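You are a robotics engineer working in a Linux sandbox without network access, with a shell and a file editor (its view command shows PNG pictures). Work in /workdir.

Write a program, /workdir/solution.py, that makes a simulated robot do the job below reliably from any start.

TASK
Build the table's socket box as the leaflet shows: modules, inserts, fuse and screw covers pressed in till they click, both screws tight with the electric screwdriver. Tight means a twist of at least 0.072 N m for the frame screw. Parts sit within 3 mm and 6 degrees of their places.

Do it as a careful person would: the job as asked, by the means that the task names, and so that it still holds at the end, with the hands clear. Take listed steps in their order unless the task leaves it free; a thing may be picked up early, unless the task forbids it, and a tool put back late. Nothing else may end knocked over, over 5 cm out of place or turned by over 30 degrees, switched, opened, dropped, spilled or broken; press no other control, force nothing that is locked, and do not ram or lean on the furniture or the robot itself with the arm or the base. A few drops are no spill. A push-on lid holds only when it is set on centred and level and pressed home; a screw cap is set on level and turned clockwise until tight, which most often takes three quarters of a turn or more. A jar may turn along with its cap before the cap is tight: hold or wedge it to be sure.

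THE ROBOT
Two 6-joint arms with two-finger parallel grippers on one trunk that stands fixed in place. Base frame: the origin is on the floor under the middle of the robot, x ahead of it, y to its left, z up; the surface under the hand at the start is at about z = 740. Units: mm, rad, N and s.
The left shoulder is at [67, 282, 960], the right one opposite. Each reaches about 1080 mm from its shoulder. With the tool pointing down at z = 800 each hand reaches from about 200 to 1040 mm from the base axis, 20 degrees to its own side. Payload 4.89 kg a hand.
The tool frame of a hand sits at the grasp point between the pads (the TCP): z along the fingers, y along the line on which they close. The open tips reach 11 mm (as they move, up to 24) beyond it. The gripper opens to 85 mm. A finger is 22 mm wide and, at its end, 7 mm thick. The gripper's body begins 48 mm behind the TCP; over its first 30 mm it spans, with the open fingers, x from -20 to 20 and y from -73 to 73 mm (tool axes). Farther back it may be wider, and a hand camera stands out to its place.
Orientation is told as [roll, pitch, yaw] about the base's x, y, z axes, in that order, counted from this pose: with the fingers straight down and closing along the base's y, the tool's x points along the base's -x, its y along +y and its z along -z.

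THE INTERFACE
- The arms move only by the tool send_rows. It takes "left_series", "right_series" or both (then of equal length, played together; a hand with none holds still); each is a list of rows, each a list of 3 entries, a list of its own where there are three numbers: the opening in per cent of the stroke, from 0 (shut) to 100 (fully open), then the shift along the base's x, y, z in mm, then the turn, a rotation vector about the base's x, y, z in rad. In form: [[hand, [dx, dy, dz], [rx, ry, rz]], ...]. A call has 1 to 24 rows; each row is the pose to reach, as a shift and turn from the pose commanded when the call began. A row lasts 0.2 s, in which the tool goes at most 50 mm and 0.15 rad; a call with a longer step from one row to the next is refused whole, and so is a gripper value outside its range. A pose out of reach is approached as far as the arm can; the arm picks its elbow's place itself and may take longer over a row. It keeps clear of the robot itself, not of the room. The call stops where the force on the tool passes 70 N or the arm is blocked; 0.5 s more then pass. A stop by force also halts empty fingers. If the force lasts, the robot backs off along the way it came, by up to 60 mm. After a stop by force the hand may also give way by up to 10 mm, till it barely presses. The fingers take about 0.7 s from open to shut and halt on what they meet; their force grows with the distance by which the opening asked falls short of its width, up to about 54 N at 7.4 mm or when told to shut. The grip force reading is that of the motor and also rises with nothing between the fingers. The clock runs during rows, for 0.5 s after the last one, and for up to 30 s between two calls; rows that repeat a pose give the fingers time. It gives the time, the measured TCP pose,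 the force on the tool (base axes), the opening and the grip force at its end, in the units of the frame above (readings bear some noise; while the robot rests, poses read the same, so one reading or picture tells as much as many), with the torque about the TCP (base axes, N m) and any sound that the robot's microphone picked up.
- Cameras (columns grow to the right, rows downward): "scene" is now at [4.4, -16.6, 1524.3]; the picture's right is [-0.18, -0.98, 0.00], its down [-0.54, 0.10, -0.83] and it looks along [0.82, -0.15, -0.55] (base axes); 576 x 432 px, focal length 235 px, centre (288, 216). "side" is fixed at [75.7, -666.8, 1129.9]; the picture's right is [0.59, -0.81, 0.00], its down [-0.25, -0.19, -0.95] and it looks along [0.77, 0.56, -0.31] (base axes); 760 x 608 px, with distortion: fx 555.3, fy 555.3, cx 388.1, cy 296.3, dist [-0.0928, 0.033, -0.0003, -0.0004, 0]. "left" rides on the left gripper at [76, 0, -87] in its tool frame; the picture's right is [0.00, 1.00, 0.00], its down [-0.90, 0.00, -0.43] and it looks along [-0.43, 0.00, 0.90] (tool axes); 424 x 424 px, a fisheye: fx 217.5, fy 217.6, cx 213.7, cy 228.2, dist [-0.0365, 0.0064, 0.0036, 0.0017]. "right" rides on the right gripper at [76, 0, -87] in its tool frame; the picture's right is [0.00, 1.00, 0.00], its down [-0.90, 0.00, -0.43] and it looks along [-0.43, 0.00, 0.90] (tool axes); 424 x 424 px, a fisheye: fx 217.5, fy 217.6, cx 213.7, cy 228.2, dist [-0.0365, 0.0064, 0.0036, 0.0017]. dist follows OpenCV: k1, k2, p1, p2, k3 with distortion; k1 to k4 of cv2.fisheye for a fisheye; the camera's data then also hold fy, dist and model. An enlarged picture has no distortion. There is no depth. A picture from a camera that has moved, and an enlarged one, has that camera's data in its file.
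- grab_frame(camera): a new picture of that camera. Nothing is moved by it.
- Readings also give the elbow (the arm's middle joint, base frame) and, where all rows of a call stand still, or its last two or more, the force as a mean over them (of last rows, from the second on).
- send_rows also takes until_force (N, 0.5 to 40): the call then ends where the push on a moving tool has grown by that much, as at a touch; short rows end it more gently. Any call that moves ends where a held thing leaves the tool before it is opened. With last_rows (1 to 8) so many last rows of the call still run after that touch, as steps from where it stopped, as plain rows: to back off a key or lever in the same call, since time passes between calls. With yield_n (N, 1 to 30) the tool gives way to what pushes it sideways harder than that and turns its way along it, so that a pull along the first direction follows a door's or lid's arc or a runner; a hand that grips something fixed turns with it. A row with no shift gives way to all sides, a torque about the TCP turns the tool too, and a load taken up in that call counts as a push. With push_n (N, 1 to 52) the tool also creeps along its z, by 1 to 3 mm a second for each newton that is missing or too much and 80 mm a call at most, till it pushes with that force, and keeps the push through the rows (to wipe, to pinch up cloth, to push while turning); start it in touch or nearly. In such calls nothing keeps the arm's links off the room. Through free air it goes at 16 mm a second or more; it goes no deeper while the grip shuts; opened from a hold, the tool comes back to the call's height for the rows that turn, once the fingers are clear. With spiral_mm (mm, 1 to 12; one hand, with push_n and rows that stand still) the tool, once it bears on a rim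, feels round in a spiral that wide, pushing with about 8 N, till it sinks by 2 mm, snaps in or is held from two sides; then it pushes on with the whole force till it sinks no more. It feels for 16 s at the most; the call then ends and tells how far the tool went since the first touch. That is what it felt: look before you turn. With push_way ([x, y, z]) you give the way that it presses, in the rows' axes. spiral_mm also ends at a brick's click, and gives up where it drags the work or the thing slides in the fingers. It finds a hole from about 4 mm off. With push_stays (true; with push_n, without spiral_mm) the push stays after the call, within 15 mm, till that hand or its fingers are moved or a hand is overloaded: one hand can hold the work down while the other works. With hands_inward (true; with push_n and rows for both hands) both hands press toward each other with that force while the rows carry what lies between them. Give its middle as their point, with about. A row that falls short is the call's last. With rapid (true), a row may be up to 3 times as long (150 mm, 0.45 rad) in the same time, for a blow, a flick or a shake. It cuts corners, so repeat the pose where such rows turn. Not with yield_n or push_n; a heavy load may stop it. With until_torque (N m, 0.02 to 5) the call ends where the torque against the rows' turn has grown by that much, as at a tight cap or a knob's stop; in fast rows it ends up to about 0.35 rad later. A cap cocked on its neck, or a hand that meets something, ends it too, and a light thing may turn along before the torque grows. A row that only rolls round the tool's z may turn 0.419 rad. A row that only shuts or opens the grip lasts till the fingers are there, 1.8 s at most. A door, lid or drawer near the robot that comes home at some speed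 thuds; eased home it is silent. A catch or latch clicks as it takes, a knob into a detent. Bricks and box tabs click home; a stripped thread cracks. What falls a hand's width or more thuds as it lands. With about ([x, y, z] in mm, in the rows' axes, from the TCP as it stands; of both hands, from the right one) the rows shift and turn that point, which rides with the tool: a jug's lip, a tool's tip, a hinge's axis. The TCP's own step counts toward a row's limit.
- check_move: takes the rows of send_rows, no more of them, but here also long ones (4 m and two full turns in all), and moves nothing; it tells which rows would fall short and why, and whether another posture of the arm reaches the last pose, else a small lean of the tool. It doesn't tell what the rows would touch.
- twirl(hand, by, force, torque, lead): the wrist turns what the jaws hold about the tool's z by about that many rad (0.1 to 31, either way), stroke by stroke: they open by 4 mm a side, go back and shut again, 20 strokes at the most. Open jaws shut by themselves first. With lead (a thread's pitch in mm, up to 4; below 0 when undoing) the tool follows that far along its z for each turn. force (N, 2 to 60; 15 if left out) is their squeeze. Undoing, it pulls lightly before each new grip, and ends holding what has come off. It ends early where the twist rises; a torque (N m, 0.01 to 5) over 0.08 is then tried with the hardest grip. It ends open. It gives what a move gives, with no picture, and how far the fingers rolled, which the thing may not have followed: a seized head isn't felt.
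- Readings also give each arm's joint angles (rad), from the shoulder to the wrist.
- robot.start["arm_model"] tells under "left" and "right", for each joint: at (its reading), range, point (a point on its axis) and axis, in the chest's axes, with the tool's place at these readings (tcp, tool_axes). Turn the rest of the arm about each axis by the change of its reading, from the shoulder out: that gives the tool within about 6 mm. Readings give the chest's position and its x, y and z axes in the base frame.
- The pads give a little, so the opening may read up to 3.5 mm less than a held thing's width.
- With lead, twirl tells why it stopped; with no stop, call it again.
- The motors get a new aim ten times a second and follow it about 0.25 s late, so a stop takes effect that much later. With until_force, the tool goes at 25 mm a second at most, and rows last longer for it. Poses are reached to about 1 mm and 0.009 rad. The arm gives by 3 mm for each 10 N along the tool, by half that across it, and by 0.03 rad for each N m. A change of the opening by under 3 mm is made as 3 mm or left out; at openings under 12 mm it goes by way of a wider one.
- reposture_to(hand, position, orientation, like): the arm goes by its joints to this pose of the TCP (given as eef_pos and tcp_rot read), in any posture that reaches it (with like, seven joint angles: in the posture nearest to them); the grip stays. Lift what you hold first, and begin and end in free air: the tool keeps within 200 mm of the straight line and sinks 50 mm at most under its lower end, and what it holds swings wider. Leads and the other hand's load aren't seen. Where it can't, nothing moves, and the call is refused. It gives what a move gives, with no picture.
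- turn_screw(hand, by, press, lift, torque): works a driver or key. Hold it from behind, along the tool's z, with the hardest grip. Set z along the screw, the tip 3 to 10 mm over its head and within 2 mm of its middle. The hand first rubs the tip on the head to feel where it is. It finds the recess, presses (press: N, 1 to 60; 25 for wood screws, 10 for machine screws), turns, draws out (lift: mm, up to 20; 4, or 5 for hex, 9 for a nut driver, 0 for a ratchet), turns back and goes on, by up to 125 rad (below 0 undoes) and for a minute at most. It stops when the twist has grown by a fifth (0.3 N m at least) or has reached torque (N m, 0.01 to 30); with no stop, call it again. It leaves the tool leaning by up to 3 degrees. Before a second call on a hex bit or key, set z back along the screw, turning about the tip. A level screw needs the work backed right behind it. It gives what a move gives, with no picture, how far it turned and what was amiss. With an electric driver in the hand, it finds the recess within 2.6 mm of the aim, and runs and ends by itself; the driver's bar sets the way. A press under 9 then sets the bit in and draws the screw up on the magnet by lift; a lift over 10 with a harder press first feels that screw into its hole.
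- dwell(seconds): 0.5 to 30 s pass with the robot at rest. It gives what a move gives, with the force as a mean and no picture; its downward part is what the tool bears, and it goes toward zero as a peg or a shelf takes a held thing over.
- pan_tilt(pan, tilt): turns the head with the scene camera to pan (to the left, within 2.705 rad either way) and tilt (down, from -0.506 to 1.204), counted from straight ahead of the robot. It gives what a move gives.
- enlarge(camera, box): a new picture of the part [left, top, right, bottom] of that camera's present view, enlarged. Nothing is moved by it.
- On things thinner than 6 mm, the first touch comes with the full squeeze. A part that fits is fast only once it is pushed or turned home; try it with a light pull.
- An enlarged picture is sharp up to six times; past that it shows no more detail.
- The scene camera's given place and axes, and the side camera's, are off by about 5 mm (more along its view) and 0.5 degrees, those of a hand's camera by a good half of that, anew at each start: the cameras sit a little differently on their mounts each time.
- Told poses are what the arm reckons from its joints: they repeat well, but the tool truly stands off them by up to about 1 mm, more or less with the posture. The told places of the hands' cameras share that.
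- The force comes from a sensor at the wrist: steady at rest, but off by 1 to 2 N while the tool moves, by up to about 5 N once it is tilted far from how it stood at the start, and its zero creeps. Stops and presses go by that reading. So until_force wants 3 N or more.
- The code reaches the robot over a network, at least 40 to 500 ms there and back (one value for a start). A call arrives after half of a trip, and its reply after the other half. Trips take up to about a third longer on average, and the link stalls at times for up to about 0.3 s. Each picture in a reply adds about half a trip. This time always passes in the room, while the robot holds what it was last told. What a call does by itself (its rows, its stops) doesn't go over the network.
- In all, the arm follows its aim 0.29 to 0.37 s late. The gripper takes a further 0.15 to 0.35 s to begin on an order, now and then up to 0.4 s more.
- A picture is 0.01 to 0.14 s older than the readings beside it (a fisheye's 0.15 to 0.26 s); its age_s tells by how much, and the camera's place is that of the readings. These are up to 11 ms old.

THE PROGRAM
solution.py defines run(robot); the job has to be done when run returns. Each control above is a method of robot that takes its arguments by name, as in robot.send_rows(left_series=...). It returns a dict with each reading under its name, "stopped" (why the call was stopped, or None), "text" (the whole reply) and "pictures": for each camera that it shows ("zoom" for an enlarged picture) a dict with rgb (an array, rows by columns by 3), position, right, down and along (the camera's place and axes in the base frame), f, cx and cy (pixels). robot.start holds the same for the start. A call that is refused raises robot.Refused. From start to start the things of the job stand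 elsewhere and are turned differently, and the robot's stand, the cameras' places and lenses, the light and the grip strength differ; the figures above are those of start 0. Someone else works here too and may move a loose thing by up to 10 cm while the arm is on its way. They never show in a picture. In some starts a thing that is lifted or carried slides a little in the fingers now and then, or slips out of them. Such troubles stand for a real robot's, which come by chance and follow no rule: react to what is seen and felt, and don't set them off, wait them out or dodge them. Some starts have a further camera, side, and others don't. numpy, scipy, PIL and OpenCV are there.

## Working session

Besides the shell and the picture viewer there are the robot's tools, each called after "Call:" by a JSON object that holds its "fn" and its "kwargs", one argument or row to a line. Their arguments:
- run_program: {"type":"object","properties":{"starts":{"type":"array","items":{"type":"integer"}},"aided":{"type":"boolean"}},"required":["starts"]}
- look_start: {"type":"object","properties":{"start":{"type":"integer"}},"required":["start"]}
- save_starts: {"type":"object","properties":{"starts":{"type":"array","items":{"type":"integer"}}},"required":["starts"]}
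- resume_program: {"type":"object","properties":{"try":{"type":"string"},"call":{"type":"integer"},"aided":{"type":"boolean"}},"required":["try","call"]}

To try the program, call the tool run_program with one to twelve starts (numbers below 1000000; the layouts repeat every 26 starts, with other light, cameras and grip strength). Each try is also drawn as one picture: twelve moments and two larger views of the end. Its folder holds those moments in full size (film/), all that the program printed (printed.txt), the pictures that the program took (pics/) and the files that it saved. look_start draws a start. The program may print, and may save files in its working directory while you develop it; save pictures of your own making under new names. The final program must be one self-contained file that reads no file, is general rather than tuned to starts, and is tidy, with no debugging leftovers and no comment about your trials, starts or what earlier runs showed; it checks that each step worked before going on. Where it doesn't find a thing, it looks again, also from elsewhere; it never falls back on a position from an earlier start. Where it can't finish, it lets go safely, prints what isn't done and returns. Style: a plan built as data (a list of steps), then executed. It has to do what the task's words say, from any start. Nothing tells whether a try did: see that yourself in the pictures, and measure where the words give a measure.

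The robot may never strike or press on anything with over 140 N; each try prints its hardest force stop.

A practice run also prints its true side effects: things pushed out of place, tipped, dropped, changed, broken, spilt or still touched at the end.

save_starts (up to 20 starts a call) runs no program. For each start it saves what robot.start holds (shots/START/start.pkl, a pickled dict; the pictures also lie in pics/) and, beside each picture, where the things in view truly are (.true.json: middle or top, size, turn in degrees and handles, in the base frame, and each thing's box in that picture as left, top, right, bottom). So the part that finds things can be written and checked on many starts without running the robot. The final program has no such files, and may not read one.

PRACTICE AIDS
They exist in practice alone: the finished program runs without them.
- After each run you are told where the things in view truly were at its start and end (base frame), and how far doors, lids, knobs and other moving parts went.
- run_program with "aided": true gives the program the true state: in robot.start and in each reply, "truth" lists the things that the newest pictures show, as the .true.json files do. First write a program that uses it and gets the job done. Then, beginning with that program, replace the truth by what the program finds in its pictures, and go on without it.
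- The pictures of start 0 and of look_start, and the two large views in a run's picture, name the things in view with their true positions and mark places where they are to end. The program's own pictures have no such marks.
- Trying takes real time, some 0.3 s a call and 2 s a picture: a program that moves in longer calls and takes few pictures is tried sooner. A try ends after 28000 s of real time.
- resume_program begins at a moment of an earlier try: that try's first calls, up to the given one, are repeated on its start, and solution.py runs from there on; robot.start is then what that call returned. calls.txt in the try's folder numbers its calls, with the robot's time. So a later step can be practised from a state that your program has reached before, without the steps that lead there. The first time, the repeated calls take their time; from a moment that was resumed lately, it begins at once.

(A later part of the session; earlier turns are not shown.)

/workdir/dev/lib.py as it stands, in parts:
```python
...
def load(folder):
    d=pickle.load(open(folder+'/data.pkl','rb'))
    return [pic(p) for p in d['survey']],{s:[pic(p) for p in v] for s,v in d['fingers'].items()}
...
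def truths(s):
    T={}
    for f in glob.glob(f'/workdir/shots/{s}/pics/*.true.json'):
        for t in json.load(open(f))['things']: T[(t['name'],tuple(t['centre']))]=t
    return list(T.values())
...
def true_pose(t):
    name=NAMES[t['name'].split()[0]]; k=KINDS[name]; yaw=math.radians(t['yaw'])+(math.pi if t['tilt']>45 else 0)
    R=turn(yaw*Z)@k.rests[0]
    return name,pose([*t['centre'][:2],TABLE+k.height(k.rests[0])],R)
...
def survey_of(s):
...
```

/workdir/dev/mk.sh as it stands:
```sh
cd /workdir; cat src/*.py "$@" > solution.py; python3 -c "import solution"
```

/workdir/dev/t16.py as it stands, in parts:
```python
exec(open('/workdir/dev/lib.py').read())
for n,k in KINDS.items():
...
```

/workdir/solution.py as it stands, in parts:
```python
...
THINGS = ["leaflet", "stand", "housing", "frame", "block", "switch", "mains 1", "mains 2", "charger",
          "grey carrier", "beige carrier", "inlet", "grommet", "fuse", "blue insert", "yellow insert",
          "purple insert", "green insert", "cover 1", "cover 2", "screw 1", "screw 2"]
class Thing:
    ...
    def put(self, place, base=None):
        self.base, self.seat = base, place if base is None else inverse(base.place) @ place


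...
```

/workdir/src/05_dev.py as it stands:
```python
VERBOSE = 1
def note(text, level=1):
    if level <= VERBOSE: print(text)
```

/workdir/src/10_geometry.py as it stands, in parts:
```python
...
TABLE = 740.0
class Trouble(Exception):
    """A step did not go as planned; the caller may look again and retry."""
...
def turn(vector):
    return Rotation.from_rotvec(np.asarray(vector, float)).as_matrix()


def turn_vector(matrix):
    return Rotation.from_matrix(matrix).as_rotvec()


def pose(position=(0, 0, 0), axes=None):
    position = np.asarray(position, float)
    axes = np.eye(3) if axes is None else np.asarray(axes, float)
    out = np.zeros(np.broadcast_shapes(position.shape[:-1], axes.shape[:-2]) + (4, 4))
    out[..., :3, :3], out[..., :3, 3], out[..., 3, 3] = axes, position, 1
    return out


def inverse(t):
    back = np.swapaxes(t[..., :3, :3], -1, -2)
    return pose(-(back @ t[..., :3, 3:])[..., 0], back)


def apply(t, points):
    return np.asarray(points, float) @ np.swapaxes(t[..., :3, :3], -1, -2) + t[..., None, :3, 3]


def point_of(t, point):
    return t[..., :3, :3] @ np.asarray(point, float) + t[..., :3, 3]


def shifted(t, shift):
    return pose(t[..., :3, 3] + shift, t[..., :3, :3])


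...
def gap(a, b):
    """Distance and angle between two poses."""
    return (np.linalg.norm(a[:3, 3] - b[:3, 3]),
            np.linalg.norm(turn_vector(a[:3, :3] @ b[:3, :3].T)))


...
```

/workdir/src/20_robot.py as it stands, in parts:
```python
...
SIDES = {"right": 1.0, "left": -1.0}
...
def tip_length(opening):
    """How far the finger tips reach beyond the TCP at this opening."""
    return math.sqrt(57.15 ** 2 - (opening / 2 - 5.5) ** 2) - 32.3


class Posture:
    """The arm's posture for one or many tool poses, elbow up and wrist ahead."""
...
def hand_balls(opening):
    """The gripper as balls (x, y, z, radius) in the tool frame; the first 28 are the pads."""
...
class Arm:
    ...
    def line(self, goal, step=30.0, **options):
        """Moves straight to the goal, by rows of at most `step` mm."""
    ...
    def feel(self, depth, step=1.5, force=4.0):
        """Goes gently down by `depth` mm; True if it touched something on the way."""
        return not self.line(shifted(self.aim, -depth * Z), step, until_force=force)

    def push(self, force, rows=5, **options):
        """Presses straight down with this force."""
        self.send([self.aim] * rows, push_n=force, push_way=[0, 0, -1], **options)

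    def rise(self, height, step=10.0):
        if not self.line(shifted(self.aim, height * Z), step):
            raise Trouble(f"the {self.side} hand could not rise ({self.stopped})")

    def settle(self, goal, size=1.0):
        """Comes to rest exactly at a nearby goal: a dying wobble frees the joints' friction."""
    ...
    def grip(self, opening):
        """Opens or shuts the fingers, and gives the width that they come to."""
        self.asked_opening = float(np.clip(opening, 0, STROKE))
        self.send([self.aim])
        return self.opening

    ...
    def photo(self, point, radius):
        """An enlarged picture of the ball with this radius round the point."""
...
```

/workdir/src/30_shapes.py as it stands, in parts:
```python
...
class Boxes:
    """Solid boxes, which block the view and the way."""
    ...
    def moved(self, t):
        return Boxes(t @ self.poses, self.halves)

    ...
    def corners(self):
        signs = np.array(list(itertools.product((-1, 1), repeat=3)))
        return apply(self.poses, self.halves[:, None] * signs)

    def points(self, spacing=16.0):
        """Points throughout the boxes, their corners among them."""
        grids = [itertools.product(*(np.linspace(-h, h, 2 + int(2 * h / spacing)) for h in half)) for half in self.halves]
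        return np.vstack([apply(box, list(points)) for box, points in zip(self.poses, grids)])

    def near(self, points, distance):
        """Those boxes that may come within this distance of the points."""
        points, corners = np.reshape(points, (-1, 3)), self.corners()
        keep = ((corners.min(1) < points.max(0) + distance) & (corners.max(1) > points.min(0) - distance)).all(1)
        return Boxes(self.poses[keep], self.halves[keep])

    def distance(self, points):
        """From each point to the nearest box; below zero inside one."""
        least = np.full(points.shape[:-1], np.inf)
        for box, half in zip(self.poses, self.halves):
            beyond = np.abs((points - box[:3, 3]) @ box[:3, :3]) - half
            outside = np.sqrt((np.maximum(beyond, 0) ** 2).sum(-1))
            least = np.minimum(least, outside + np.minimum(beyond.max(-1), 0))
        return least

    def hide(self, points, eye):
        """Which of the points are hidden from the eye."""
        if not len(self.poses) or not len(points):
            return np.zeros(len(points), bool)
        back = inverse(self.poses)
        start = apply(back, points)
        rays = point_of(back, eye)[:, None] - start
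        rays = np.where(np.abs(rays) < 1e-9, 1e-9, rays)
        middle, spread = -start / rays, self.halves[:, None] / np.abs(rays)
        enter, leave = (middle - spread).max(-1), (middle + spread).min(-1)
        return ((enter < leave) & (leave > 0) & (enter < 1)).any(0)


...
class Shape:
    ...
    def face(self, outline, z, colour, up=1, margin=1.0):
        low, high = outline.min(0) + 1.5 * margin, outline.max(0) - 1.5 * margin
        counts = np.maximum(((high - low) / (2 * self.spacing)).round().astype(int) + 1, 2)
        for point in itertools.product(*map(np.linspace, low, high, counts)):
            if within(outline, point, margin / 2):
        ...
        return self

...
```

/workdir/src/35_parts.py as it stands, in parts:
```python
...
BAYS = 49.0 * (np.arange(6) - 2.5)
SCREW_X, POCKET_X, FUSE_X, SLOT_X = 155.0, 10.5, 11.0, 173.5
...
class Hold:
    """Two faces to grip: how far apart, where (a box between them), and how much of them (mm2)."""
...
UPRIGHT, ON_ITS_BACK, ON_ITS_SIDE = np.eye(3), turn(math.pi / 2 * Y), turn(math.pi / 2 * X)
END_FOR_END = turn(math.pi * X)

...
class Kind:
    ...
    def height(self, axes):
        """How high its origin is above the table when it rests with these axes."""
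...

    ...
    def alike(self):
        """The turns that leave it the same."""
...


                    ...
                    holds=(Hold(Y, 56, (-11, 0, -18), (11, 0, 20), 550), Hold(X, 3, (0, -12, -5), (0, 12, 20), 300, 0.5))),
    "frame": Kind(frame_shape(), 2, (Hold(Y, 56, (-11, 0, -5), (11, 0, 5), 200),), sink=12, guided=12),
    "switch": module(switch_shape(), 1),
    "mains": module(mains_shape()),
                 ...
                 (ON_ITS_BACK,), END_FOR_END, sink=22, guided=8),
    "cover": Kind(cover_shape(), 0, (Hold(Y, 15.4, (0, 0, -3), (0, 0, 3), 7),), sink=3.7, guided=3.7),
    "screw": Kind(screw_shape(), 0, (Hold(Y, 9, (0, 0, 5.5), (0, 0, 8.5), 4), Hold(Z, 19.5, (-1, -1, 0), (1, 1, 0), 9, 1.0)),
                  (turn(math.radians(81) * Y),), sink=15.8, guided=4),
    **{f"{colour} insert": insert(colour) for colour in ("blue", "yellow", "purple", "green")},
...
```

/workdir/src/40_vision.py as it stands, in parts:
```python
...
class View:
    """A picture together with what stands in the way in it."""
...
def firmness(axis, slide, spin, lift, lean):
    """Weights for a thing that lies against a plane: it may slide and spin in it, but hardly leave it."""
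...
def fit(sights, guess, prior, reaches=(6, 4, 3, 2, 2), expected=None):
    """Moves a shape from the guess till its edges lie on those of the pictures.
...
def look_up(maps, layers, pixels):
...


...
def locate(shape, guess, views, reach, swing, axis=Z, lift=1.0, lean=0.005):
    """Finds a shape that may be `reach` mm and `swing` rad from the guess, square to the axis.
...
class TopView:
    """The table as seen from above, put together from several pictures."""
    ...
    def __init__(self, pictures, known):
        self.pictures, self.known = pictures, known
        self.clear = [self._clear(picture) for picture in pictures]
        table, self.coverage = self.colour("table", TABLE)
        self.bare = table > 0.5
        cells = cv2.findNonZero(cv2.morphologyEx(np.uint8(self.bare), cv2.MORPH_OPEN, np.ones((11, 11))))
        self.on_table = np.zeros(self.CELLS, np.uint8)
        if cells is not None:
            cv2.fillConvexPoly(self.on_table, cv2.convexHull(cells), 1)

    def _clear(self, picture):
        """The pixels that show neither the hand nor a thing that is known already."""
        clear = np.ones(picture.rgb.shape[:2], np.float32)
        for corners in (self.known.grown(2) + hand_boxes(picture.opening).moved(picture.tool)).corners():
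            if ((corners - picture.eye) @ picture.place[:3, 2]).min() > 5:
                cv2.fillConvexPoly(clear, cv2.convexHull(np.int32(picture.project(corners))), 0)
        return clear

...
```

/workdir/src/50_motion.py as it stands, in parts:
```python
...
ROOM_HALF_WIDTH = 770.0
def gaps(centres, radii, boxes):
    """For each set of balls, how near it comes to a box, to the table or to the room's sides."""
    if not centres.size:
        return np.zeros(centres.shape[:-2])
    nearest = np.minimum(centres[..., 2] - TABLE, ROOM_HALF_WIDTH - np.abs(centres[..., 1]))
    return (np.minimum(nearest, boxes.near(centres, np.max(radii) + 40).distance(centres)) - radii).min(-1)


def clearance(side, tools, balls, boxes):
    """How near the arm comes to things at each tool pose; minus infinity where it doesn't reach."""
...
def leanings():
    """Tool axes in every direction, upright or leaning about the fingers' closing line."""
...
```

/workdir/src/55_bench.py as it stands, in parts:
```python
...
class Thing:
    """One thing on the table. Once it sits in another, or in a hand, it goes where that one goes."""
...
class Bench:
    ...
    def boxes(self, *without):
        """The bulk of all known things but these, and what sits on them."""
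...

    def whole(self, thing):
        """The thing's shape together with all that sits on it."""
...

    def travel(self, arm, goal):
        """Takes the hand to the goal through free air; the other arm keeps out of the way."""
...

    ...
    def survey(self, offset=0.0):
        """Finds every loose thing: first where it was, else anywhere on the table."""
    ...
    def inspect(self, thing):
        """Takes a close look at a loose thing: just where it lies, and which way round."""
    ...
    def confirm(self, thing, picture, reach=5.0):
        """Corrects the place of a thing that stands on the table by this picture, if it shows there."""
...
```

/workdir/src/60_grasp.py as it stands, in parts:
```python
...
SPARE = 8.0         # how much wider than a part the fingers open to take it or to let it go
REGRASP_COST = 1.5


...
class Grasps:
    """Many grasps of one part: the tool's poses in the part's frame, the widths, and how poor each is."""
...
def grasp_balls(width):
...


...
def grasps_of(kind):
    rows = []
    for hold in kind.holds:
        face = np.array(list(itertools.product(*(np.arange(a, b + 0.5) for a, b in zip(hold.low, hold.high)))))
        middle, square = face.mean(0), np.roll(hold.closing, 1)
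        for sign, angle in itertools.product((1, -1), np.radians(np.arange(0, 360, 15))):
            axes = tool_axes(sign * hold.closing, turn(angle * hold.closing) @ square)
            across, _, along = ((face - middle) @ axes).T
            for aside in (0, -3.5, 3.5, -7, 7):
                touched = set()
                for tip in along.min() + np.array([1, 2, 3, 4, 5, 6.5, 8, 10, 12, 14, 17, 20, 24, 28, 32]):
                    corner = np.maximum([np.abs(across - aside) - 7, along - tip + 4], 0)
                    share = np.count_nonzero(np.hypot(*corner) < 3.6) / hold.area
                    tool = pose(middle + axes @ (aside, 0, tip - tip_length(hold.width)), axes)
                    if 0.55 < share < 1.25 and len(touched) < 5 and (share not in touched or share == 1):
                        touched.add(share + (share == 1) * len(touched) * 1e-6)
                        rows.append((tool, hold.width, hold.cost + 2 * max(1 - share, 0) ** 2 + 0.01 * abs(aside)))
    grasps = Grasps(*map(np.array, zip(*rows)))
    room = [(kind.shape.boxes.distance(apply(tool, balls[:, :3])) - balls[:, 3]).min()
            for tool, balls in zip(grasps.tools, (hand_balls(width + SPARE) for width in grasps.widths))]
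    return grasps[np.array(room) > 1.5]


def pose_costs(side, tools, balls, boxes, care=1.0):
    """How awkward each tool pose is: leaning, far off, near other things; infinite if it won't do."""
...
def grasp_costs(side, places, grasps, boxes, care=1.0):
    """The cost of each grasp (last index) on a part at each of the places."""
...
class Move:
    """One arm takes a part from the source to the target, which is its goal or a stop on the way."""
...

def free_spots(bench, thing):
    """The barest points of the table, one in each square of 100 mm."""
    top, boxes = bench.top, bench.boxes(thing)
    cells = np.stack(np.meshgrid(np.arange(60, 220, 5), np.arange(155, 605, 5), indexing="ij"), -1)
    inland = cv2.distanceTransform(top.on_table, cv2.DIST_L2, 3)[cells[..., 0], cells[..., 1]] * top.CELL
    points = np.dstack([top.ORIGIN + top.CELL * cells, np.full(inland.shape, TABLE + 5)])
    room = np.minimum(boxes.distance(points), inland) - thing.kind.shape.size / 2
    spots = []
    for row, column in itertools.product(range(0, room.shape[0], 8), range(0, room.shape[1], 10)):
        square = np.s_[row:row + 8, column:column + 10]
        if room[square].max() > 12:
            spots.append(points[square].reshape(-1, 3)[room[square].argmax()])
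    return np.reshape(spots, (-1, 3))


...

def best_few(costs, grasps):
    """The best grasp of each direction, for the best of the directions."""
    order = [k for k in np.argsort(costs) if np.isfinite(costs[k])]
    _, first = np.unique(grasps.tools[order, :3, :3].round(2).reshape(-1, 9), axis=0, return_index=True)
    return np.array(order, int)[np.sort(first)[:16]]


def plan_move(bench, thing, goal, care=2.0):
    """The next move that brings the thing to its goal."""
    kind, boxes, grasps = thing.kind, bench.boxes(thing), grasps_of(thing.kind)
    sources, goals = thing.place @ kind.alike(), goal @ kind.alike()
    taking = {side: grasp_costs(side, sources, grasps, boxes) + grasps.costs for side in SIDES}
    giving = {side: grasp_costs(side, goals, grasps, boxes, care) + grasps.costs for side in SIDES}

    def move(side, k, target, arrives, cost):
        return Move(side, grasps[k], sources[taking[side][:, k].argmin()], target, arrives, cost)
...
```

```bash
cd /workdir && python3 - <<'EOF'
p='/workdir/src/60_grasp.py'; s=open(p).read()
a=s.index("            for aside in (0, -3.5"); b=s.index("    grasps = Grasps(*map")
s=s[:a]+'''            tips = along.min() + np.arange(1, 36, 0.5)
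            for aside in (0, -3.5, 3.5, -7, 7):
                beyond = np.hypot(np.maximum(np.abs(across - aside) - 7, 0), np.maximum(along - tips[:, None] + 4, 0))
                shares = (beyond < 3.6).sum(1) / hold.area
                for share in (share for share in (0.65, 0.82, 1.0) if share <= shares.max()):
                    reach = tips[np.argmax(shares >= share)] - tip_length(hold.width)
                    rows.append((pose(middle + axes @ (aside, 0, reach), axes), hold.width,
                                 hold.cost + 2 * (1 - share) ** 2 + 0.01 * abs(aside)))
'''+s[b:]
open(p,'w').write(s)
p='/workdir/src/35_parts.py'; s=open(p).read()
s=s.replace("Hold(Y, 9, (0, 0, 5.5), (0, 0, 8.5), 4)","Hold(Y, 9, (-1.5, 0, 5.5), (1.5, 0, 8.5), 16)")
s=s.replace("Hold(Y, 15.4, (0, 0, -3), (0, 0, 3), 7)","Hold(Y, 15.4, (-1, 0, -2), (1, 0, 3), 18)")
open(p,'w').write(s)
EOF
cat > src/70_skills.py <<'EOF'


# ----------------------------------------------------------------------------
# Skills: taking parts, setting them down, putting them in and pressing them home
# ----------------------------------------------------------------------------

HOVER = 6.0     # how high a part waits over its place while the camera lines it up


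def lowest(boxes):
    return boxes.corners()[..., 2].min()


def highest(boxes):
    return boxes.corners()[..., 2].max()


def balls_floor(tool, balls):
    """The height of the hand's lowest point."""
    return (apply(tool, balls[:, :3])[:, 2] - balls[:, 3]).min()


class Hands:
    """What the robot can do with the things on the bench."""

    def __init__(self, bench):
        self.bench = bench

    def take(self, thing, move):
        """Takes the thing in the planned grasp and lifts it a little."""
        bench, arm, grasp = self.bench, self.bench.arms[move.side], move.grasp
        thing.put(move.source, thing.base) if thing.kind.symmetry != 1 else None
        pads = grasp_balls(grasp.widths)
        tool = thing.place @ grasp.tools
        hover = highest(bench.whole(thing).boxes.moved(thing.place)) + HOVER - balls_floor(tool, pads)
        arm.grip(grasp.widths + SPARE)
        bench.travel(arm, shifted(tool, hover * Z))
        shape = thing.kind.shape
        middle = point_of(thing.place, shape.middle) if shape.size < 100 else point_of(tool, (0, 0, 20))
        bench.confirm(thing, arm.photo(middle, shape.size / 2 + 8))
        tool = thing.place @ grasp.tools
        tool = shifted(tool, (TABLE + thing.kind.height(thing.place[:3, :3]) - thing.place[2, 3]) * Z * 0)
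        arm.settle(shifted(tool, hover * Z))
        floor = balls_floor(tool, hand_balls(grasp.widths + SPARE)) - TABLE
        if floor < 5:       # so near the table, its touch tells the height best
            hover += floor + 3
        touched = arm.feel(hover)
        short = arm.tool[2, 3] - tool[2, 3]
        note(f"  take: touched {touched} short {short:.1f} floor {floor:.1f} force {arm.force.round(0)}", 2)
        if floor < 5 and touched and abs(short + floor) < 3:
            thing.put(shifted(thing.place, (short + floor) * Z))
            arm.rise(floor)
        elif touched or floor < 5:
            raise Trouble(f"the fingers did not get down to the {thing.name}")
        width = arm.grip(0)
        note(f"  take: width {width:.1f} force {arm.force.round(0)} seat {(inverse(arm.tool) @ thing.place - inverse(grasp.tools))[:3, 3].round(1)}", 2)
        if abs(width - grasp.widths) > 2.5:
            raise Trouble(f"the fingers missed the {thing.name}")
        thing.base, thing.seat, arm.held = arm, inverse(grasp.tools), thing
        arm.rise(10, 5)

    def see_held(self, arm, picture):
        """Finds how the held thing sits between the fingers, in which it may have slid."""
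        thing = arm.held
        shape, view = self.bench.whole(thing), View(picture, self.bench.boxes(thing))
        closing, before = picture.tool[:3, 1], thing.place
        prior = firmness(closing, 0.15, 0.02, 0.1, 0.004)
        place, support = fit([(view, shape)], before, prior, (10, 6, 4, 3, 2, 2))
        if support < 0.75:
            found, _ = locate(shape, before, [view], 8, 0.35, closing, 0.1, 0.004)
            found, better = fit([(view, shape)], found, prior, (2, 2))
            if better > support + 0.05:
                place, support = found, better
        note(f"  held {support:.2f} {((place - before)[:3, 3] @ picture.tool[:3, :3]).round(1)} {np.degrees(turn_vector(place[:3, :3] @ before[:3, :3].T) @ closing):.1f}", 2)
        if support < 0.35:
            raise Trouble(f"the {thing.name} does not show between the fingers")
        thing.put(place, arm)

    def let_go(self, arm, base=None):
        thing, balls = arm.held, grasp_balls(round(arm.opening))
        thing.put(thing.place, base)
        arm.held = None
        arm.grip(arm.opening + SPARE)
        arm.rise(highest(self.bench.whole(thing).boxes.moved(thing.place)) + HOVER - balls_floor(arm.tool, balls))

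    def set_down(self, arm, target):
        """Stands the held thing on the table."""
        thing, over = arm.held, shifted(target, HOVER * Z)
        self.bench.travel(arm, over @ inverse(thing.seat))
        self.see_held(arm, arm.photo(point_of(thing.place, thing.kind.shape.middle), thing.kind.shape.size / 2 + 8))
        arm.line(over @ inverse(thing.seat), 5)
        touched = arm.feel(HOVER + 4, 1.0)
        note(f"  set down {touched} {thing.place[2, 3] - target[2, 3]:.1f}", 2)
        if not touched or thing.place[2, 3] > target[2, 3] + 3:
            raise Trouble(f"the {thing.name} did not come down on the table")
        self.let_go(arm)
        thing.put(shifted(thing.place, (target[2, 3] - thing.place[2, 3]) * Z))

    def fetch(self, thing, goal):
        """Gets the thing into a hand that can bring it to the goal; gives that arm and the goal for it."""
        for _ in range(4):
            self.bench.inspect(thing)
            move = plan_move(self.bench, thing, goal)
            note(f"{thing.name}: {describe(move)}")
            arm = self.bench.arms[move.side]
            self.take(thing, move)
            if move.arrives:
                return arm, move.target
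            self.set_down(arm, move.target)
        raise Trouble(f"the {thing.name} can't be brought to its place")

    def line_up(self, arm, base, seat):
        """Holds the thing at this seat on the base, by what the camera shows of both."""
        bench, thing = self.bench, arm.held
        root = base.base or base
        bench.travel(arm, base.place @ seat @ inverse(thing.seat))
        for _ in range(4):
            foot = thing.place[:3, 3] - thing.kind.height(UPRIGHT) * Z
            picture = arm.photo(foot, thing.kind.shape.size / 2 + 22)
            self.see_held(arm, picture)
            bench.confirm(root, picture, 3.0)
            if base is not root:
                view = View(picture, bench.boxes(base))
                place, support = fit([(view, bench.whole(base))], base.place, firmness(Z, 0.3, 0.01, 0.05, 0.002), (5, 3, 2))
                note(f"  base {support:.2f} {(place - base.place)[:3, 3].round(1)}", 2)
                base.put(place, root)
            tool = base.place @ seat @ inverse(thing.seat)
            distance, angle = gap(base.place @ seat, thing.place)
            note(f"  line up {(base.place @ seat - thing.place)[:3, 3].round(2)} {angle:.3f}", 2)
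            if np.linalg.norm((base.place @ seat - thing.place)[:2, 3]) < 0.25 and distance < 1.5 and angle < 0.012:
                return
            arm.aim = arm.tool
            arm.settle(tool)

    def insert(self, thing, base, seat):
        """Puts the thing into its place on the base, as far as it goes lightly."""
        kind = thing.kind
        goal = shifted(base.place @ seat, (kind.sink - kind.guided) * Z)
        arm, target = self.fetch(thing, goal)
        turned = seat @ inverse(goal) @ target
        self.line_up(arm, base, shifted(turned, (kind.sink + HOVER) * Z))

        def sunk():
            return kind.sink - (inverse(base.place @ seat) @ thing.place)[2, 3]

        depths = np.arange(1, kind.sink - sunk() + 2, 0.5)
        room = clearance(arm.side, shifted(arm.tool, -depths[:, None] * Z), grasp_balls(round(arm.opening)),
                         self.bench.boxes(thing))
        deepest = sunk() + depths[np.argmax(np.append(room, 0) < 1) - 1]
        touched = arm.feel(deepest - sunk())
        note(f"  in: touched {touched} sunk {sunk():.1f} of {deepest:.1f} force {arm.force.round(0)} {arm.sounds}")
        if sunk() < 0.6 * kind.guided:
            before = arm.tool
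            arm.push(10, spiral_mm=3)
            note(f"  spiral: sunk {sunk():.1f} moved {(arm.tool - before)[:3, 3].round(1)} {arm.stopped} {arm.sounds}")
        if sunk() < 0.6 * kind.guided:
            raise Trouble(f"the {thing.name} does not go in")
        self.let_go(arm, base)
        thing.seat = seat

    def press(self, thing):
        """Presses the thing home with the finger tips."""
        bench, kind = self.bench, thing.kind
        wide = kind.shape.size > 60
        opening = 35 if wide else 0
        balls, top = hand_balls(opening), point_of(thing.place, (0, 0, kind.height(END_FOR_END) - 3 * (thing.name == "switch")))
        axes = thing.place[:3, :3] @ leanings()
        tips = balls[:28, :3] @ axes.swapaxes(1, 2)
        low = tips[..., 2] < tips[..., 2].min(1, keepdims=True) + 0.5
        touch = (tips * low[..., None]).sum(1) / low.sum(1)[:, None] - 1.5 * Z
        tools = pose(top - touch, axes)
        square = np.abs(leanings()[:, 1, 1]) > (0.99 if wide else -1)
        costs = {side: pose_costs(side, shifted(tools, 3 * Z), balls, bench.boxes(thing), 2) + np.where(square, 0, np.inf)
                 + 0.1 * (arm.aim[0, 3] < 500) + 0.05 * np.abs(Posture(side, tools).roll - Posture(side, arm.aim).roll)
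                 for side, arm in bench.arms.items()}
        side = min(costs, key=lambda side: costs[side].min())
        if not np.isfinite(costs[side].min()):
            raise Trouble(f"no finger gets to the {thing.name}")
        arm, tool = bench.arms[side], tools[costs[side].argmin()]
        seat = thing.seat
        thing.seat = shifted(seat, (kind.sink - 0.6 * kind.guided) * Z)
        arm.grip(opening)
        bench.travel(arm, shifted(tool, (kind.sink + HOVER) * Z))
        thing.seat = seat
        arm.feel(kind.sink + HOVER + 8)
        first = arm.tool[2, 3] - tool[2, 3]
        for force in (25, 50):
            arm.sounds.clear()
            arm.push(force)
            note(f"  press {side} lean {np.degrees(np.arccos(-tool[2, 2])):.0f}: first {first:.1f}, at {force} N {arm.tool[2, 3] - tool[2, 3]:.1f} {arm.force.round(0)} {arm.sounds}")
            if arm.sounds:
                break
        arm.rise(15)
EOF
cat > src/80_plan.py <<'EOF'


# ----------------------------------------------------------------------------
# The plan
# ----------------------------------------------------------------------------

SEATS = {
    "inlet": ("housing", pose((-SLOT_X, 0, 7), turn(math.pi * Z))),
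    "grommet": ("housing", pose((SLOT_X, 0, 7))),
    **{name: ("housing", pose((x, 0, 10))) for name, x in zip(
        ("switch", "mains 1", "mains 2", "charger", "grey carrier", "beige carrier"), BAYS)},
    "fuse": ("switch", pose((FUSE_X, 0, 14))),
    "blue insert": ("grey carrier", pose((-POCKET_X, 0, 9))),
    "yellow insert": ("grey carrier", pose((POCKET_X, 0, 9))),
    "purple insert": ("beige carrier", pose((-POCKET_X, 0, 9))),
    "green insert": ("beige carrier", pose((POCKET_X, 0, 9))),
    "frame": ("housing", pose((0, 0, 25.5))),
    "screw 1": ("frame", pose((-SCREW_X, 0, -0.3))),
    "screw 2": ("frame", pose((SCREW_X, 0, -0.3))),
    "cover 1": ("frame", pose((-SCREW_X, 0, 10.5))),
    "cover 2": ("frame", pose((SCREW_X, 0, 10.5))),
}
EOF
cat >> src/05_dev.py <<'EOF'
def describe(m):
    def lean(t): return round(math.degrees(math.acos(min(1,-t[2,2])))*(1 if t[2,0]>=0 else -1))
    return f"{m.side[0]} w{m.grasp.widths:.0f} {lean(m.source@m.grasp.tools)}>{lean(m.target@m.grasp.tools)} c{m.cost:.1f}"+("" if m.arrives else f" via {m.target[:2,3].round(0)} z{m.target[2,2]:.0f}")
EOF
cat > dev/sim.py <<'EOF'
exec(open('/workdir/dev/lib.py').read())
class FakeArm:
    def __init__(s,side): s.side=side; s.held=None
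def offline(s,redo=False):
    b=Bench.__new__(Bench); b.things={n:Thing(n) for n in THINGS}; S=survey_of(s); b._overview=lambda o:S
    f=f'/workdir/dev/bench{s}.pkl'
    if redo or not os.path.exists(f):
        b.survey(); pickle.dump({n:t.place for n,t in b.things.items()},open(f,'wb'))
    b.top=TopView(S,Boxes())
    for n,P in pickle.load(open(f,'rb')).items(): b[n].put(P,b['stand'] if n=='driver' else None)
    T=[true_pose(t) for t in truths(s)]
    for n,Q in T:
        if n in('housing','fuse') or 'insert' in n:
            if (b[n].place[:3,:3]@Q[:3,:3].T)[0,0]<0: b[n].put(b[n].place@pose(axes=b[n].kind.twin))
    return b
if __name__=='__main__':
  for s in map(int,sys.argv[1:]):
    b=offline(s); out=[]; t0=time.time()
    for n,(base,seat) in SEATS.items():
        t=b[n]; k=t.kind; goal=shifted(b[base].place@seat,(k.sink-k.guided)*Z); txt=[]
        try:
            for i in range(4):
                m=plan_move(b,t,goal); txt.append(describe(m).split(' via')[0]); t.put(m.target)
                if m.arrives: break
        except Trouble as e: txt.append('NONE')
        t.base,t.seat=b[base],seat; out.append(n[:4]+': '+', '.join(txt))
    print(s,round(time.time()-t0),' | '.join(out),flush=True)
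EOF
(python3 dev/sim.py 6 1 9 > /tmp/a.txt 2>&1 &) ; python3 dev/sim.py 14 3 10; sleep 20; cat /tmp/a.txt
```

```text
14 195 inle: r w17 0>0 c0.2 | grom: r w17 15>15 c0.5 | swit: l w45 -15>-15 c0.4 | main: l w45 15>15 c0.3 | main: l w45 0>0 c0.2 | char: l w45 0>0 c0.1 | grey: l w45 0>0 c0.1 | beig: l w45 0>0 c0.1 | fuse: l w12 60>-30 c2.4 | blue: r w17 -30>60 c2.7 | yell: l w17 0>0 c21.9, l w17 0>0 c21.8, l w17 0>0 c21.8, l w17 0>0 c21.8 | purp: r w17 15>15 c22.0, r w17 0>0 c21.9, r w17 0>0 c21.8, r w17 0>0 c21.8 | gree: r w17 0>0 c22.0, l w17 45>-45 c3.6 | fram: NONE | scre: r w9 51>-30 c2.0 | scre: NONE | cove: r w15 0>0 c0.4 | cove: r w15 15>15 c0.8
3 263 inle: r w17 0>0 c0.2 | grom: l w30 30>30 c1.3 | swit: l w45 15>15 c0.3 | main: l w45 15>15 c0.3 | main: l w45 0>0 c0.2 | char: l w45 0>0 c0.1 | grey: l w45 0>0 c0.2 | beig: l w45 30>30 c0.7 | fuse: l w12 60>-30 c2.2 | blue: r w17 60>-30 c2.6 | yell: r w17 0>0 c21.9, r w17 0>0 c21.8, r w17 0>0 c21.8, r w17 0>0 c21.8 | purp: r w17 -30>60 c2.9 | gree: r w17 0>0 c21.8, r w17 0>0 c21.7, r w17 0>0 c21.7, r w17 0>0 c21.7 | fram: l w56 0>0 c0.7 | scre: r w9 -9>-9 c22.2, r w9 -9>-9 c22.1, r w9 -9>-9 c22.1, r w9 -9>-9 c22.1 | scre: NONE | cove: r w15 0>0 c0.4 | cove: r w15 45>45 c2.2
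Still running in the background as job /tmp/bash_jobs.1000/d4f9f7189c19 (pid 3045).
```

```bash
cd /workdir && pkill -f dev/sim.py; python3 - <<'EOF'
p='/workdir/src/30_shapes.py'; s=open(p).read()
a=s.index("    def distance(self"); b=s.index("    def hide(self")
s=s[:a]+'''    def distance(self, points, limit=70.0):
        """From each point to the nearest box, up to the limit; below zero inside one."""
        flat = points.reshape(-1, 3)
        least = np.array(np.broadcast_to(limit, points.shape[:-1]), float).ravel()
        close, corners = np.arange(len(flat)), self.corners()
        for k in np.argsort(-corners[..., 2].max(1)):
            low, high, box = corners[k].min(0), corners[k].max(0), self.poses[k]
            some = close = close[flat[close, 2] - least[close] < high[2]]
            for axis in (1, 0):
                some = some[np.abs(flat[some, axis] - box[axis, 3]) < (high - low)[axis] / 2 + least[some]]
            beyond = np.abs((flat[some] - box[:3, 3]) @ box[:3, :3]) - self.halves[k]
            outside = np.linalg.norm(np.maximum(beyond, 0), axis=1)
            least[some] = np.minimum(least[some], outside + np.minimum(beyond.max(1), 0))
        return least.reshape(points.shape[:-1])

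'''+s[b:]
open(p,'w').write(s)
p='/workdir/src/50_motion.py'; s=open(p).read()
s=s.replace('''    nearest = np.minimum(centres[..., 2] - TABLE, ROOM_HALF_WIDTH - np.abs(centres[..., 1]))
    return (np.minimum(nearest, boxes.near(centres, np.max(radii) + 40).distance(centres)) - radii).min(-1)''',
'''    nearest = np.minimum(centres[..., 2] - TABLE, ROOM_HALF_WIDTH - np.abs(centres[..., 1]))
    limit = (nearest - radii).min(-1, keepdims=True).clip(0, 36) + radii
    return (np.minimum(nearest, boxes.near(centres, limit.max()).distance(centres, limit)) - radii).min(-1)''')
open(p,'w').write(s)
p='/workdir/src/60_grasp.py'; s=open(p).read()
a=s.index("def free_spots"); b=s.index("def plan_move")
s=s[:a]+'''def free_places(bench, thing, rests, yaws):
    """Where the thing can stand on the table, clear of all else; and how much room it has there."""
    top, kind = bench.top, thing.kind
    cells = np.stack(np.meshgrid(*map(np.arange, top.CELLS), indexing="ij"), -1)
    ground = np.dstack([top.ORIGIN + top.CELL * cells, np.full(top.CELLS, TABLE + 5)])
    room = np.minimum(bench.boxes(thing).distance(ground),
                      cv2.distanceTransform(top.on_table, cv2.DIST_L2, 3) * top.CELL)
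    spots = ground[55:235:8, 140:620:8].reshape(-1, 3)
    way = thing.place[:3, np.abs(thing.place[2, :2]).argmin()]
    places = np.array([pose(spots + (kind.height(rest) - 5) * Z, turn((math.atan2(way[1], way[0]) + yaw) * Z) @ rest)
                       for rest in rests for yaw in yaws])
    under = (apply(places, kind.shape.boxes.corners().reshape(-1, 3) if kind.shape.size < 100
                   else kind.shape.boxes.points(40))[..., :2] - top.ORIGIN) / top.CELL
    return places, look_up(room[None], 0, under[..., ::-1]).min(-1)


def stops_on_the_way(bench, thing):
    """Poses in which the part may be set down: the roomiest in each square of the table."""
    places, room = free_places(bench, thing, thing.kind.rests, np.arange(12) * math.tau / 12)
    squares = (places[0, :, :2, 3] // (90, 110)) @ (100, 1)
    stops = []
    for square, (turned, free) in itertools.product(set(squares), zip(places, room)):
        free = np.where(squares == square, free, 0)
        stops += [turned[free.argmax()]] if free.max() > 12 else []
    return np.reshape(stops, (-1, 4, 4))


def best_of_each(costs, grasps):
    """The best grasp from each direction."""
    order = [k for k in np.argsort(costs) if np.isfinite(costs[k])]
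    _, first = np.unique(grasps.tools[order, :3, :3].round(2).reshape(-1, 9), axis=0, return_index=True)
    return np.array(order, int)[first]


'''+s[b:]
s=s.replace("best_few(","best_of_each(")
open(p,'w').write(s)
p='/workdir/src/35_parts.py'; s=open(p).read()
s=s.replace('''(Hold(Y, 56, (-11, 0, -5), (11, 0, 5), 200),), sink=12''','''(Hold(Y, 56, (-11, 0, -5), (11, 0, 5), 200),
                                     Hold(Y, 4.6, (-11, 25.7, -5), (11, 25.7, 5), 200)), sink=12''')
open(p,'w').write(s)
EOF
(timeout 250 python3 dev/sim.py 6 1 > /tmp/a.txt 2>&1 &) ; timeout 250 python3 dev/sim.py 14 3; sleep 10; cat /tmp/a.txt
```

```text
14 64 inle: r w17 0>0 c0.2 | grom: r w17 15>15 c0.5 | swit: l w45 -15>-15 c0.4 | main: l w45 15>15 c0.3 | main: l w45 0>0 c0.2 | char: l w45 0>0 c0.1 | grey: l w45 0>0 c0.1 | beig: l w45 0>0 c0.1 | fuse: l w12 60>-30 c2.4 | blue: r w17 -30>60 c2.7 | yell: l w17 0>0 c21.9, l w17 0>0 c21.8, l w17 0>0 c21.8, l w17 0>0 c21.8 | purp: r w17 -15>-15 c22.0, r w17 -15>-15 c21.9, r w17 -15>-15 c21.9, r w17 -15>-15 c21.9 | gree: r w17 0>0 c22.0, l w17 -30>60 c3.5, l w15 0>0 c0.1 | fram: l w5 0>0 c2.7, l w56 0>0 c0.7 | scre: r w9 51>-30 c2.0 | scre: NONE | cove: r w15 0>0 c0.4 | cove: r w15 15>15 c0.8
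3 60 inle: r w17 0>0 c0.2 | grom: l w30 30>30 c1.3 | swit: l w45 15>15 c0.3 | main: l w45 15>15 c0.3 | main: l w45 0>0 c0.2 | char: l w45 0>0 c0.1 | grey: l w45 0>0 c0.2 | beig: l w45 30>30 c0.7 | fuse: l w12 60>-30 c2.2 | blue: r w17 60>-30 c2.6 | yell: r w17 0>0 c21.9, r w17 0>0 c21.9, r w17 0>0 c21.9, r w17 0>0 c21.9 | purp: r w17 -30>60 c2.9 | gree: r w17 0>0 c21.8, r w17 0>0 c21.8, r w17 0>0 c21.8, r w17 0>0 c21.8 | fram: l w56 0>0 c0.7 | scre: r w9 -9>-9 c22.2, r w9 -9>-9 c22.1, r w9 -9>-9 c22.1, r w9 -9>-9 c22.1 | scre: NONE | cove: r w15 0>0 c0.4 | cove: r w15 45>45 c2.2
6 55 inle: l w30 30>30 c1.2 | grom: r w17 0>0 c0.2 | swit: l w45 0>0 c0.1 | main: l w45 0>0 c0.1 | main: l w45 0>0 c0.1 | char: l w45 0>0 c0.1 | grey: l w45 0>0 c0.1 | beig: l w45 0>0 c0.1 | fuse: l w12 60>-30 c2.2 | blue: r w17 60>-30 c3.2, r w17 0>0 c0.1 | yell: r w17 -30>60 c3.4, r w15 0>0 c0.1 | purp: r w17 -30>60 c3.1, r w15 0>0 c0.1 | gree: r w17 -15>-15 c21.9, r w17 -15>-15 c21.9, r w17 -15>-15 c21.9, r w17 -15>-15 c21.9 | fram: r w5 0>0 c2.7, r w56 0>0 c0.7 | scre: NONE | scre: r w9 51>-30 c2.0 | cove: r w15 30>30 c1.1 | cove: r w15 0>0 c0.4
1 51 inle: NONE | grom: r w17 0>0 c0.4 | swit: l w45 0>0 c0.1 | main: l w45 0>0 c0.1 | main: l w45 1>0 c0.1 | char: l w45 15>15 c0.3 | grey: l w45 0>0 c0.1 | beig: l w45 15>15 c0.3 | fuse: r w12 60>-30 c2.4 | blue: l w17 30>30 c22.3, l w26 -15>-15 c22.0, l w26 -15>-15 c22.0, l w26 -15>-15 c22.0 | yell: r w17 -30>60 c3.2, l w15 0>0 c0.2 | purp: l w17 -30>60 c2.8 | gree: r w17 60>-30 c2.5 | fram: l w56 0>0 c0.7 | scre: l w9 51>-30 c2.5 | scre: r w9 -6>-6 c22.2, l w9 51>-30 c2.2 | cove: l w15 0>0 c0.6 | cove: r w15 15>15 c0.9
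```

```bash
cd /workdir && python3 - <<'EOF'
p='/workdir/src/60_grasp.py'; s=open(p).read()
a=s.index("def best_of_each")
s=s[:a]+'''def best_of_each(costs, grasps):
    """The best grasp from each direction."""
    order = [k for k in np.argsort(costs) if np.isfinite(costs[k])]
    _, first = np.unique(grasps.tools[order, :3, :3].round(2).reshape(-1, 9) + 0.0, axis=0, return_index=True)
    return np.array(order, int)[first]


def plan_move(bench, thing, goal):
    """The first of the moves that bring the thing to its goal."""
    kind, boxes, grasps = thing.kind, bench.boxes(thing), grasps_of(thing.kind)
    sources, goals = thing.place @ kind.alike(), goal @ kind.alike()
    taking = np.array([grasp_costs(side, sources, grasps, boxes) + grasps.costs for side in SIDES])
    giving = np.array([grasp_costs(side, goals, grasps, boxes, FITTING_CARE) + grasps.costs for side in SIDES])
    direct = giving.min(1)
    onward = direct.copy()      # for each arm and grasp, the cost from having the part in hand to the end
    if (taking.min(1) + direct).min() > REGRASP_COST + 0.5:
        stops = stops_on_the_way(bench, thing)
        bare = np.array([pose([650, -400, TABLE + kind.height(rest)], rest) for rest in kind.rests])
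        handy = (grasp_costs("right", bare, grasps, Boxes()) + grasps.costs).clip(0, 9).sum(0)
        few = np.unique(np.concatenate([best_of_each(costs, grasps) for costs in (
            np.where(handy < 9 * len(bare), handy, np.inf), taking.min((0, 1)), direct.min(0))]))
        halting = np.array([grasp_costs(side, stops, grasps[few], boxes) + grasps.costs[few] for side in SIDES])
        detour = sum(np.linalg.norm(stops[:, :3, 3] - end[:3, 3], axis=1) for end in (thing.place, goal)) / 3000
        for _ in range(3 if len(stops) else 0):
            from_stop = (halting + onward[:, None, few]).min((0, 2)) + detour + REGRASP_COST
            by_stop = halting + from_stop[:, None]
            onward[:, few] = np.minimum(direct[:, few], by_stop.min(1))
    total = taking.min(1) + onward
    if not np.isfinite(total.min()):
        raise Trouble(f"there is no way to take the {thing.name} to its place")
    arm, k = np.unravel_index(total.argmin(), total.shape)
    arrives = onward[arm, k] == direct[arm, k]
    target = goals[giving[arm, :, k].argmin()] if arrives else stops[by_stop[arm, :, few.searchsorted(k)].argmin()]
    return Move(list(SIDES)[arm], grasps[k], sources[taking[arm, :, k].argmin()], target, arrives, total.min())
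'''
s=s.replace("REGRASP_COST = 1.5\n","REGRASP_COST, FITTING_CARE = 1.2, 2.0\n")
s=s.replace("spots = ground[55:235:8, 140:620:8]","spots = ground[55:205:8, 160:600:8]")
s=s.replace("middle, square = face.mean(0), np.roll(hold.closing, 1)","middle, square = face.mean(0), np.cross(hold.closing, X if hold.closing[1] else Y)")
open(p,'w').write(s)
p='/workdir/src/35_parts.py'; s=open(p).read()
s=s.replace("Hold(Z, 19.5, (-1, -1, 0), (1, 1, 0), 9, 1.0)","Hold(SCREW_REST.T @ X, 19.5, (-1, -1, 0), (1, 1, 0), 9, 1.0)")
s=s.replace("(turn(math.radians(81) * Y),), sink","(SCREW_REST,), sink")
s=s.replace("END_FOR_END = turn(math.pi * X)","END_FOR_END, SCREW_REST = turn(math.pi * X), turn(math.radians(81) * Y)")
open(p,'w').write(s)
EOF
cat > dev/t17.py <<'EOF'
__name__='x'
exec(open('/workdir/dev/sim.py').read())
b=offline(1); t=b['inlet']; print(t.place); g=grasps_of(t.kind); bx=b.boxes(t)
for side in SIDES:
    c=grasp_costs(side,t.place@t.kind.alike(),g,bx); print(side,c.min(),np.isfinite(c).sum())
    goal=shifted(b['housing'].place@SEATS['inlet'][1],16*Z)
    c=grasp_costs(side,goal@t.kind.alike(),g,bx); print(side,c.min(),np.isfinite(c).sum(),goal[:3,3])
print({n:x.place[:3,3].round() for n,x in b.things.items()})
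EOF
python3 dev/t17.py; (timeout 250 python3 dev/sim.py 6 1 > /tmp/a.txt 2>&1 &) ; timeout 250 python3 dev/sim.py 14 3; sleep 10; cat /tmp/a.txt
```

```text
[[   0.     -1.     -0.   1090.66]
 [   1.      0.     -0.    755.79]
 [   0.     -0.      1.    753.26]
 [   0.      0.      0.      1.  ]]
right inf 0
right 0.4791888581039372 16 [787.83 280.18 782.2 ]
left inf 0
left 0.07289352358828735 220 [787.83 280.18 782.2 ]
{'leaflet': array([1041.,   52.,  740.]), 'stand': array([ 936., -194.,  775.]), 'driver': array([ 936., -194.,  782.]), 'housing': array([837., 114., 759.]), 'frame': array([708.,  85., 745.]), 'block': array([ 824., -190.,  749.]), 'switch': array([762., 510., 762.]), 'mains 1': array([670., 444., 762.]), 'mains 2': array([658., 315., 762.]), 'charger': array([994., 367., 761.]), 'grey carrier': array([861., 379., 762.]), 'beige carrier': array([766., 409., 762.]), 'inlet': array([1091.,  756.,  753.]), 'grommet': array([ 768., -131.,  753.]), 'fuse': array([ 804., -382.,  745.]), 'blue insert': array([972.,   5., 748.]), 'yellow insert': array([ 749., -269.,  747.]), 'purple insert': array([ 722., -146.,  747.]), 'green insert': array([645.,  61., 748.]), 'cover 1': array([ 715., -211.,  750.]), 'cover 2': array([ 932., -103.,  752.]), 'screw 1': array([ 653., -131.,  743.]), 'screw 2': array([849., -93., 742.])}
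14 45 inle: r w17 0>0 c0.2 | grom: r w17 15>15 c0.5 | swit: l w45 -15>-15 c0.4 | main: l w45 15>15 c0.3 | main: l w45 0>0 c0.2 | char: l w45 0>0 c0.1 | grey: l w45 0>0 c0.1 | beig: l w45 0>0 c0.1 | fuse: l w12 60>-30 c2.4 | blue: r w17 -30>60 c2.7 | yell: l w17 0>0 c4.4, l w17 60>-30 c2.4 | purp: r w17 15>15 c4.5, l w17 60>-30 c2.4 | gree: r w17 0>0 c4.5, l w17 60>-30 c2.4 | fram: l w5 0>0 c2.5, l w56 0>0 c0.7 | scre: r w9 51>-30 c2.0 | scre: r w20 15>0 c6.4, r w9 51>-30 c2.1 | cove: r w15 0>0 c0.4 | cove: r w15 15>15 c0.8
3 36 inle: r w17 0>0 c0.2 | grom: l w30 30>30 c1.3 | swit: l w45 15>15 c0.3 | main: l w45 15>15 c0.3 | main: l w45 0>0 c0.2 | char: l w45 0>0 c0.1 | grey: l w45 0>0 c0.2 | beig: l w45 30>30 c0.7 | fuse: l w12 60>-30 c2.2 | blue: r w17 60>-30 c2.6 | yell: r w26 0>0 c4.4, r w17 60>-30 c2.7 | purp: r w17 -30>60 c2.8, l w15 0>0 c0.1 | gree: r w17 0>0 c4.2, l w17 60>-30 c2.5 | fram: l w56 0>0 c0.7 | scre: r w9 -9>-9 c4.0, r w9 51>-30 c2.0 | scre: NONE | cove: r w15 0>0 c0.4 | cove: r w15 0>0 c2.0, l w15 0>0 c0.4
6 37 inle: l w30 30>30 c1.2 | grom: r w17 0>0 c0.2 | swit: l w45 0>0 c0.1 | main: l w45 0>0 c0.1 | main: l w45 0>0 c0.1 | char: l w45 0>0 c0.1 | grey: l w45 0>0 c0.1 | beig: l w45 0>0 c0.1 | fuse: l w12 60>-30 c2.2 | blue: r w17 60>-30 c2.9, r w17 0>0 c0.1 | yell: r w17 -30>60 c3.1, r w15 0>0 c0.1 | purp: r w17 -30>60 c2.8, r w15 0>0 c0.1 | gree: r w17 15>15 c4.4, r w17 60>-30 c2.4 | fram: r w5 0>0 c2.6, r w56 0>0 c0.7 | scre: r w20 0>0 c5.8, l w9 51>-30 c2.0 | scre: r w9 51>-30 c2.0 | cove: r w15 30>30 c1.1 | cove: r w15 0>0 c0.4
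1 37 inle: NONE | grom: r w17 0>0 c0.4 | swit: l w45 0>0 c0.1 | main: l w45 0>0 c0.1 | main: l w45 1>0 c0.1 | char: l w45 15>15 c0.3 | grey: l w45 0>0 c0.1 | beig: l w45 15>15 c0.3 | fuse: r w12 60>-30 c2.4 | blue: l w17 30>30 c4.8, r w17 60>-30 c2.6 | yell: r w17 -30>60 c2.8, l w17 0>0 c0.2 | purp: l w17 -30>60 c2.8 | gree: r w17 60>-30 c2.5 | fram: l w56 0>0 c0.7 | scre: l w9 51>-30 c2.5 | scre: r w9 9>9 c4.0, r w9 51>-30 c2.1 | cove: l w15 0>0 c0.6 | cove: r w15 15>15 c0.9
```

```bash
cd /workdir && python3 - <<'EOF'
p='/workdir/src/40_vision.py'; s=open(p).read()
old=s[s.index("        cells = cv2.findNonZero"):s.index("    def _clear")]
s=s.replace(old,'''        _, patches = cv2.connectedComponents(cv2.morphologyEx(np.uint8(self.bare), cv2.MORPH_OPEN, np.ones((11, 11))))
        largest = np.bincount(patches.ravel(), patches.ravel() > 0).argmax()
        self.on_table = cv2.fillConvexPoly(np.zeros(self.CELLS, np.uint8),
                                           cv2.convexHull(cv2.findNonZero(np.uint8(patches == largest))), 1)

''')
open(p,'w').write(s)
EOF
cat > dev/t9.py <<'EOF'
__name__='x'
exec(open('/workdir/dev/sim.py').read())
for s in [int(a) for a in sys.argv[1:]]:
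    t0=time.time(); b=offline(s,True); T=[true_pose(t) for t in truths(s)]; out=[]
    for n,t in b.things.items():
        if t.seat is None: out.append(n+' NONE'); continue
        e=[np.linalg.norm((t.place-Q)[:2,3]) for m,Q in T if m==n.rstrip(' 12')]
        if e and min(e)>2.5 and (n[:3] not in('scr','cov') or min(e)<20): out.append(f'{n} {min(e):.0f}')
    print(s,round(time.time()-t0),out,flush=True)
EOF
cat > dev/r1.py <<'EOF'
VERBOSE=2
def run(robot):
    b=Bench(robot); b.survey(); h=Hands(b); b.inspect(b['housing'])
    for n,(base,seat) in list(SEATS.items())[:4]:
        h.insert(b[n],b[base],seat); h.press(b[n])
EOF
sh dev/mk.sh dev/r1.py; timeout 500 python3 dev/t9.py 0 1 3 6 9 10 14 15 16 17
```

```text
0 27 []
1 28 ['inlet 1014', 'fuse 4', 'purple insert 4']
3 25 []
6 25 []
9 25 []
10 25 []
14 27 ['fuse 3', 'screw 1 3']
15 26 []
16 27 []
17 26 []
```

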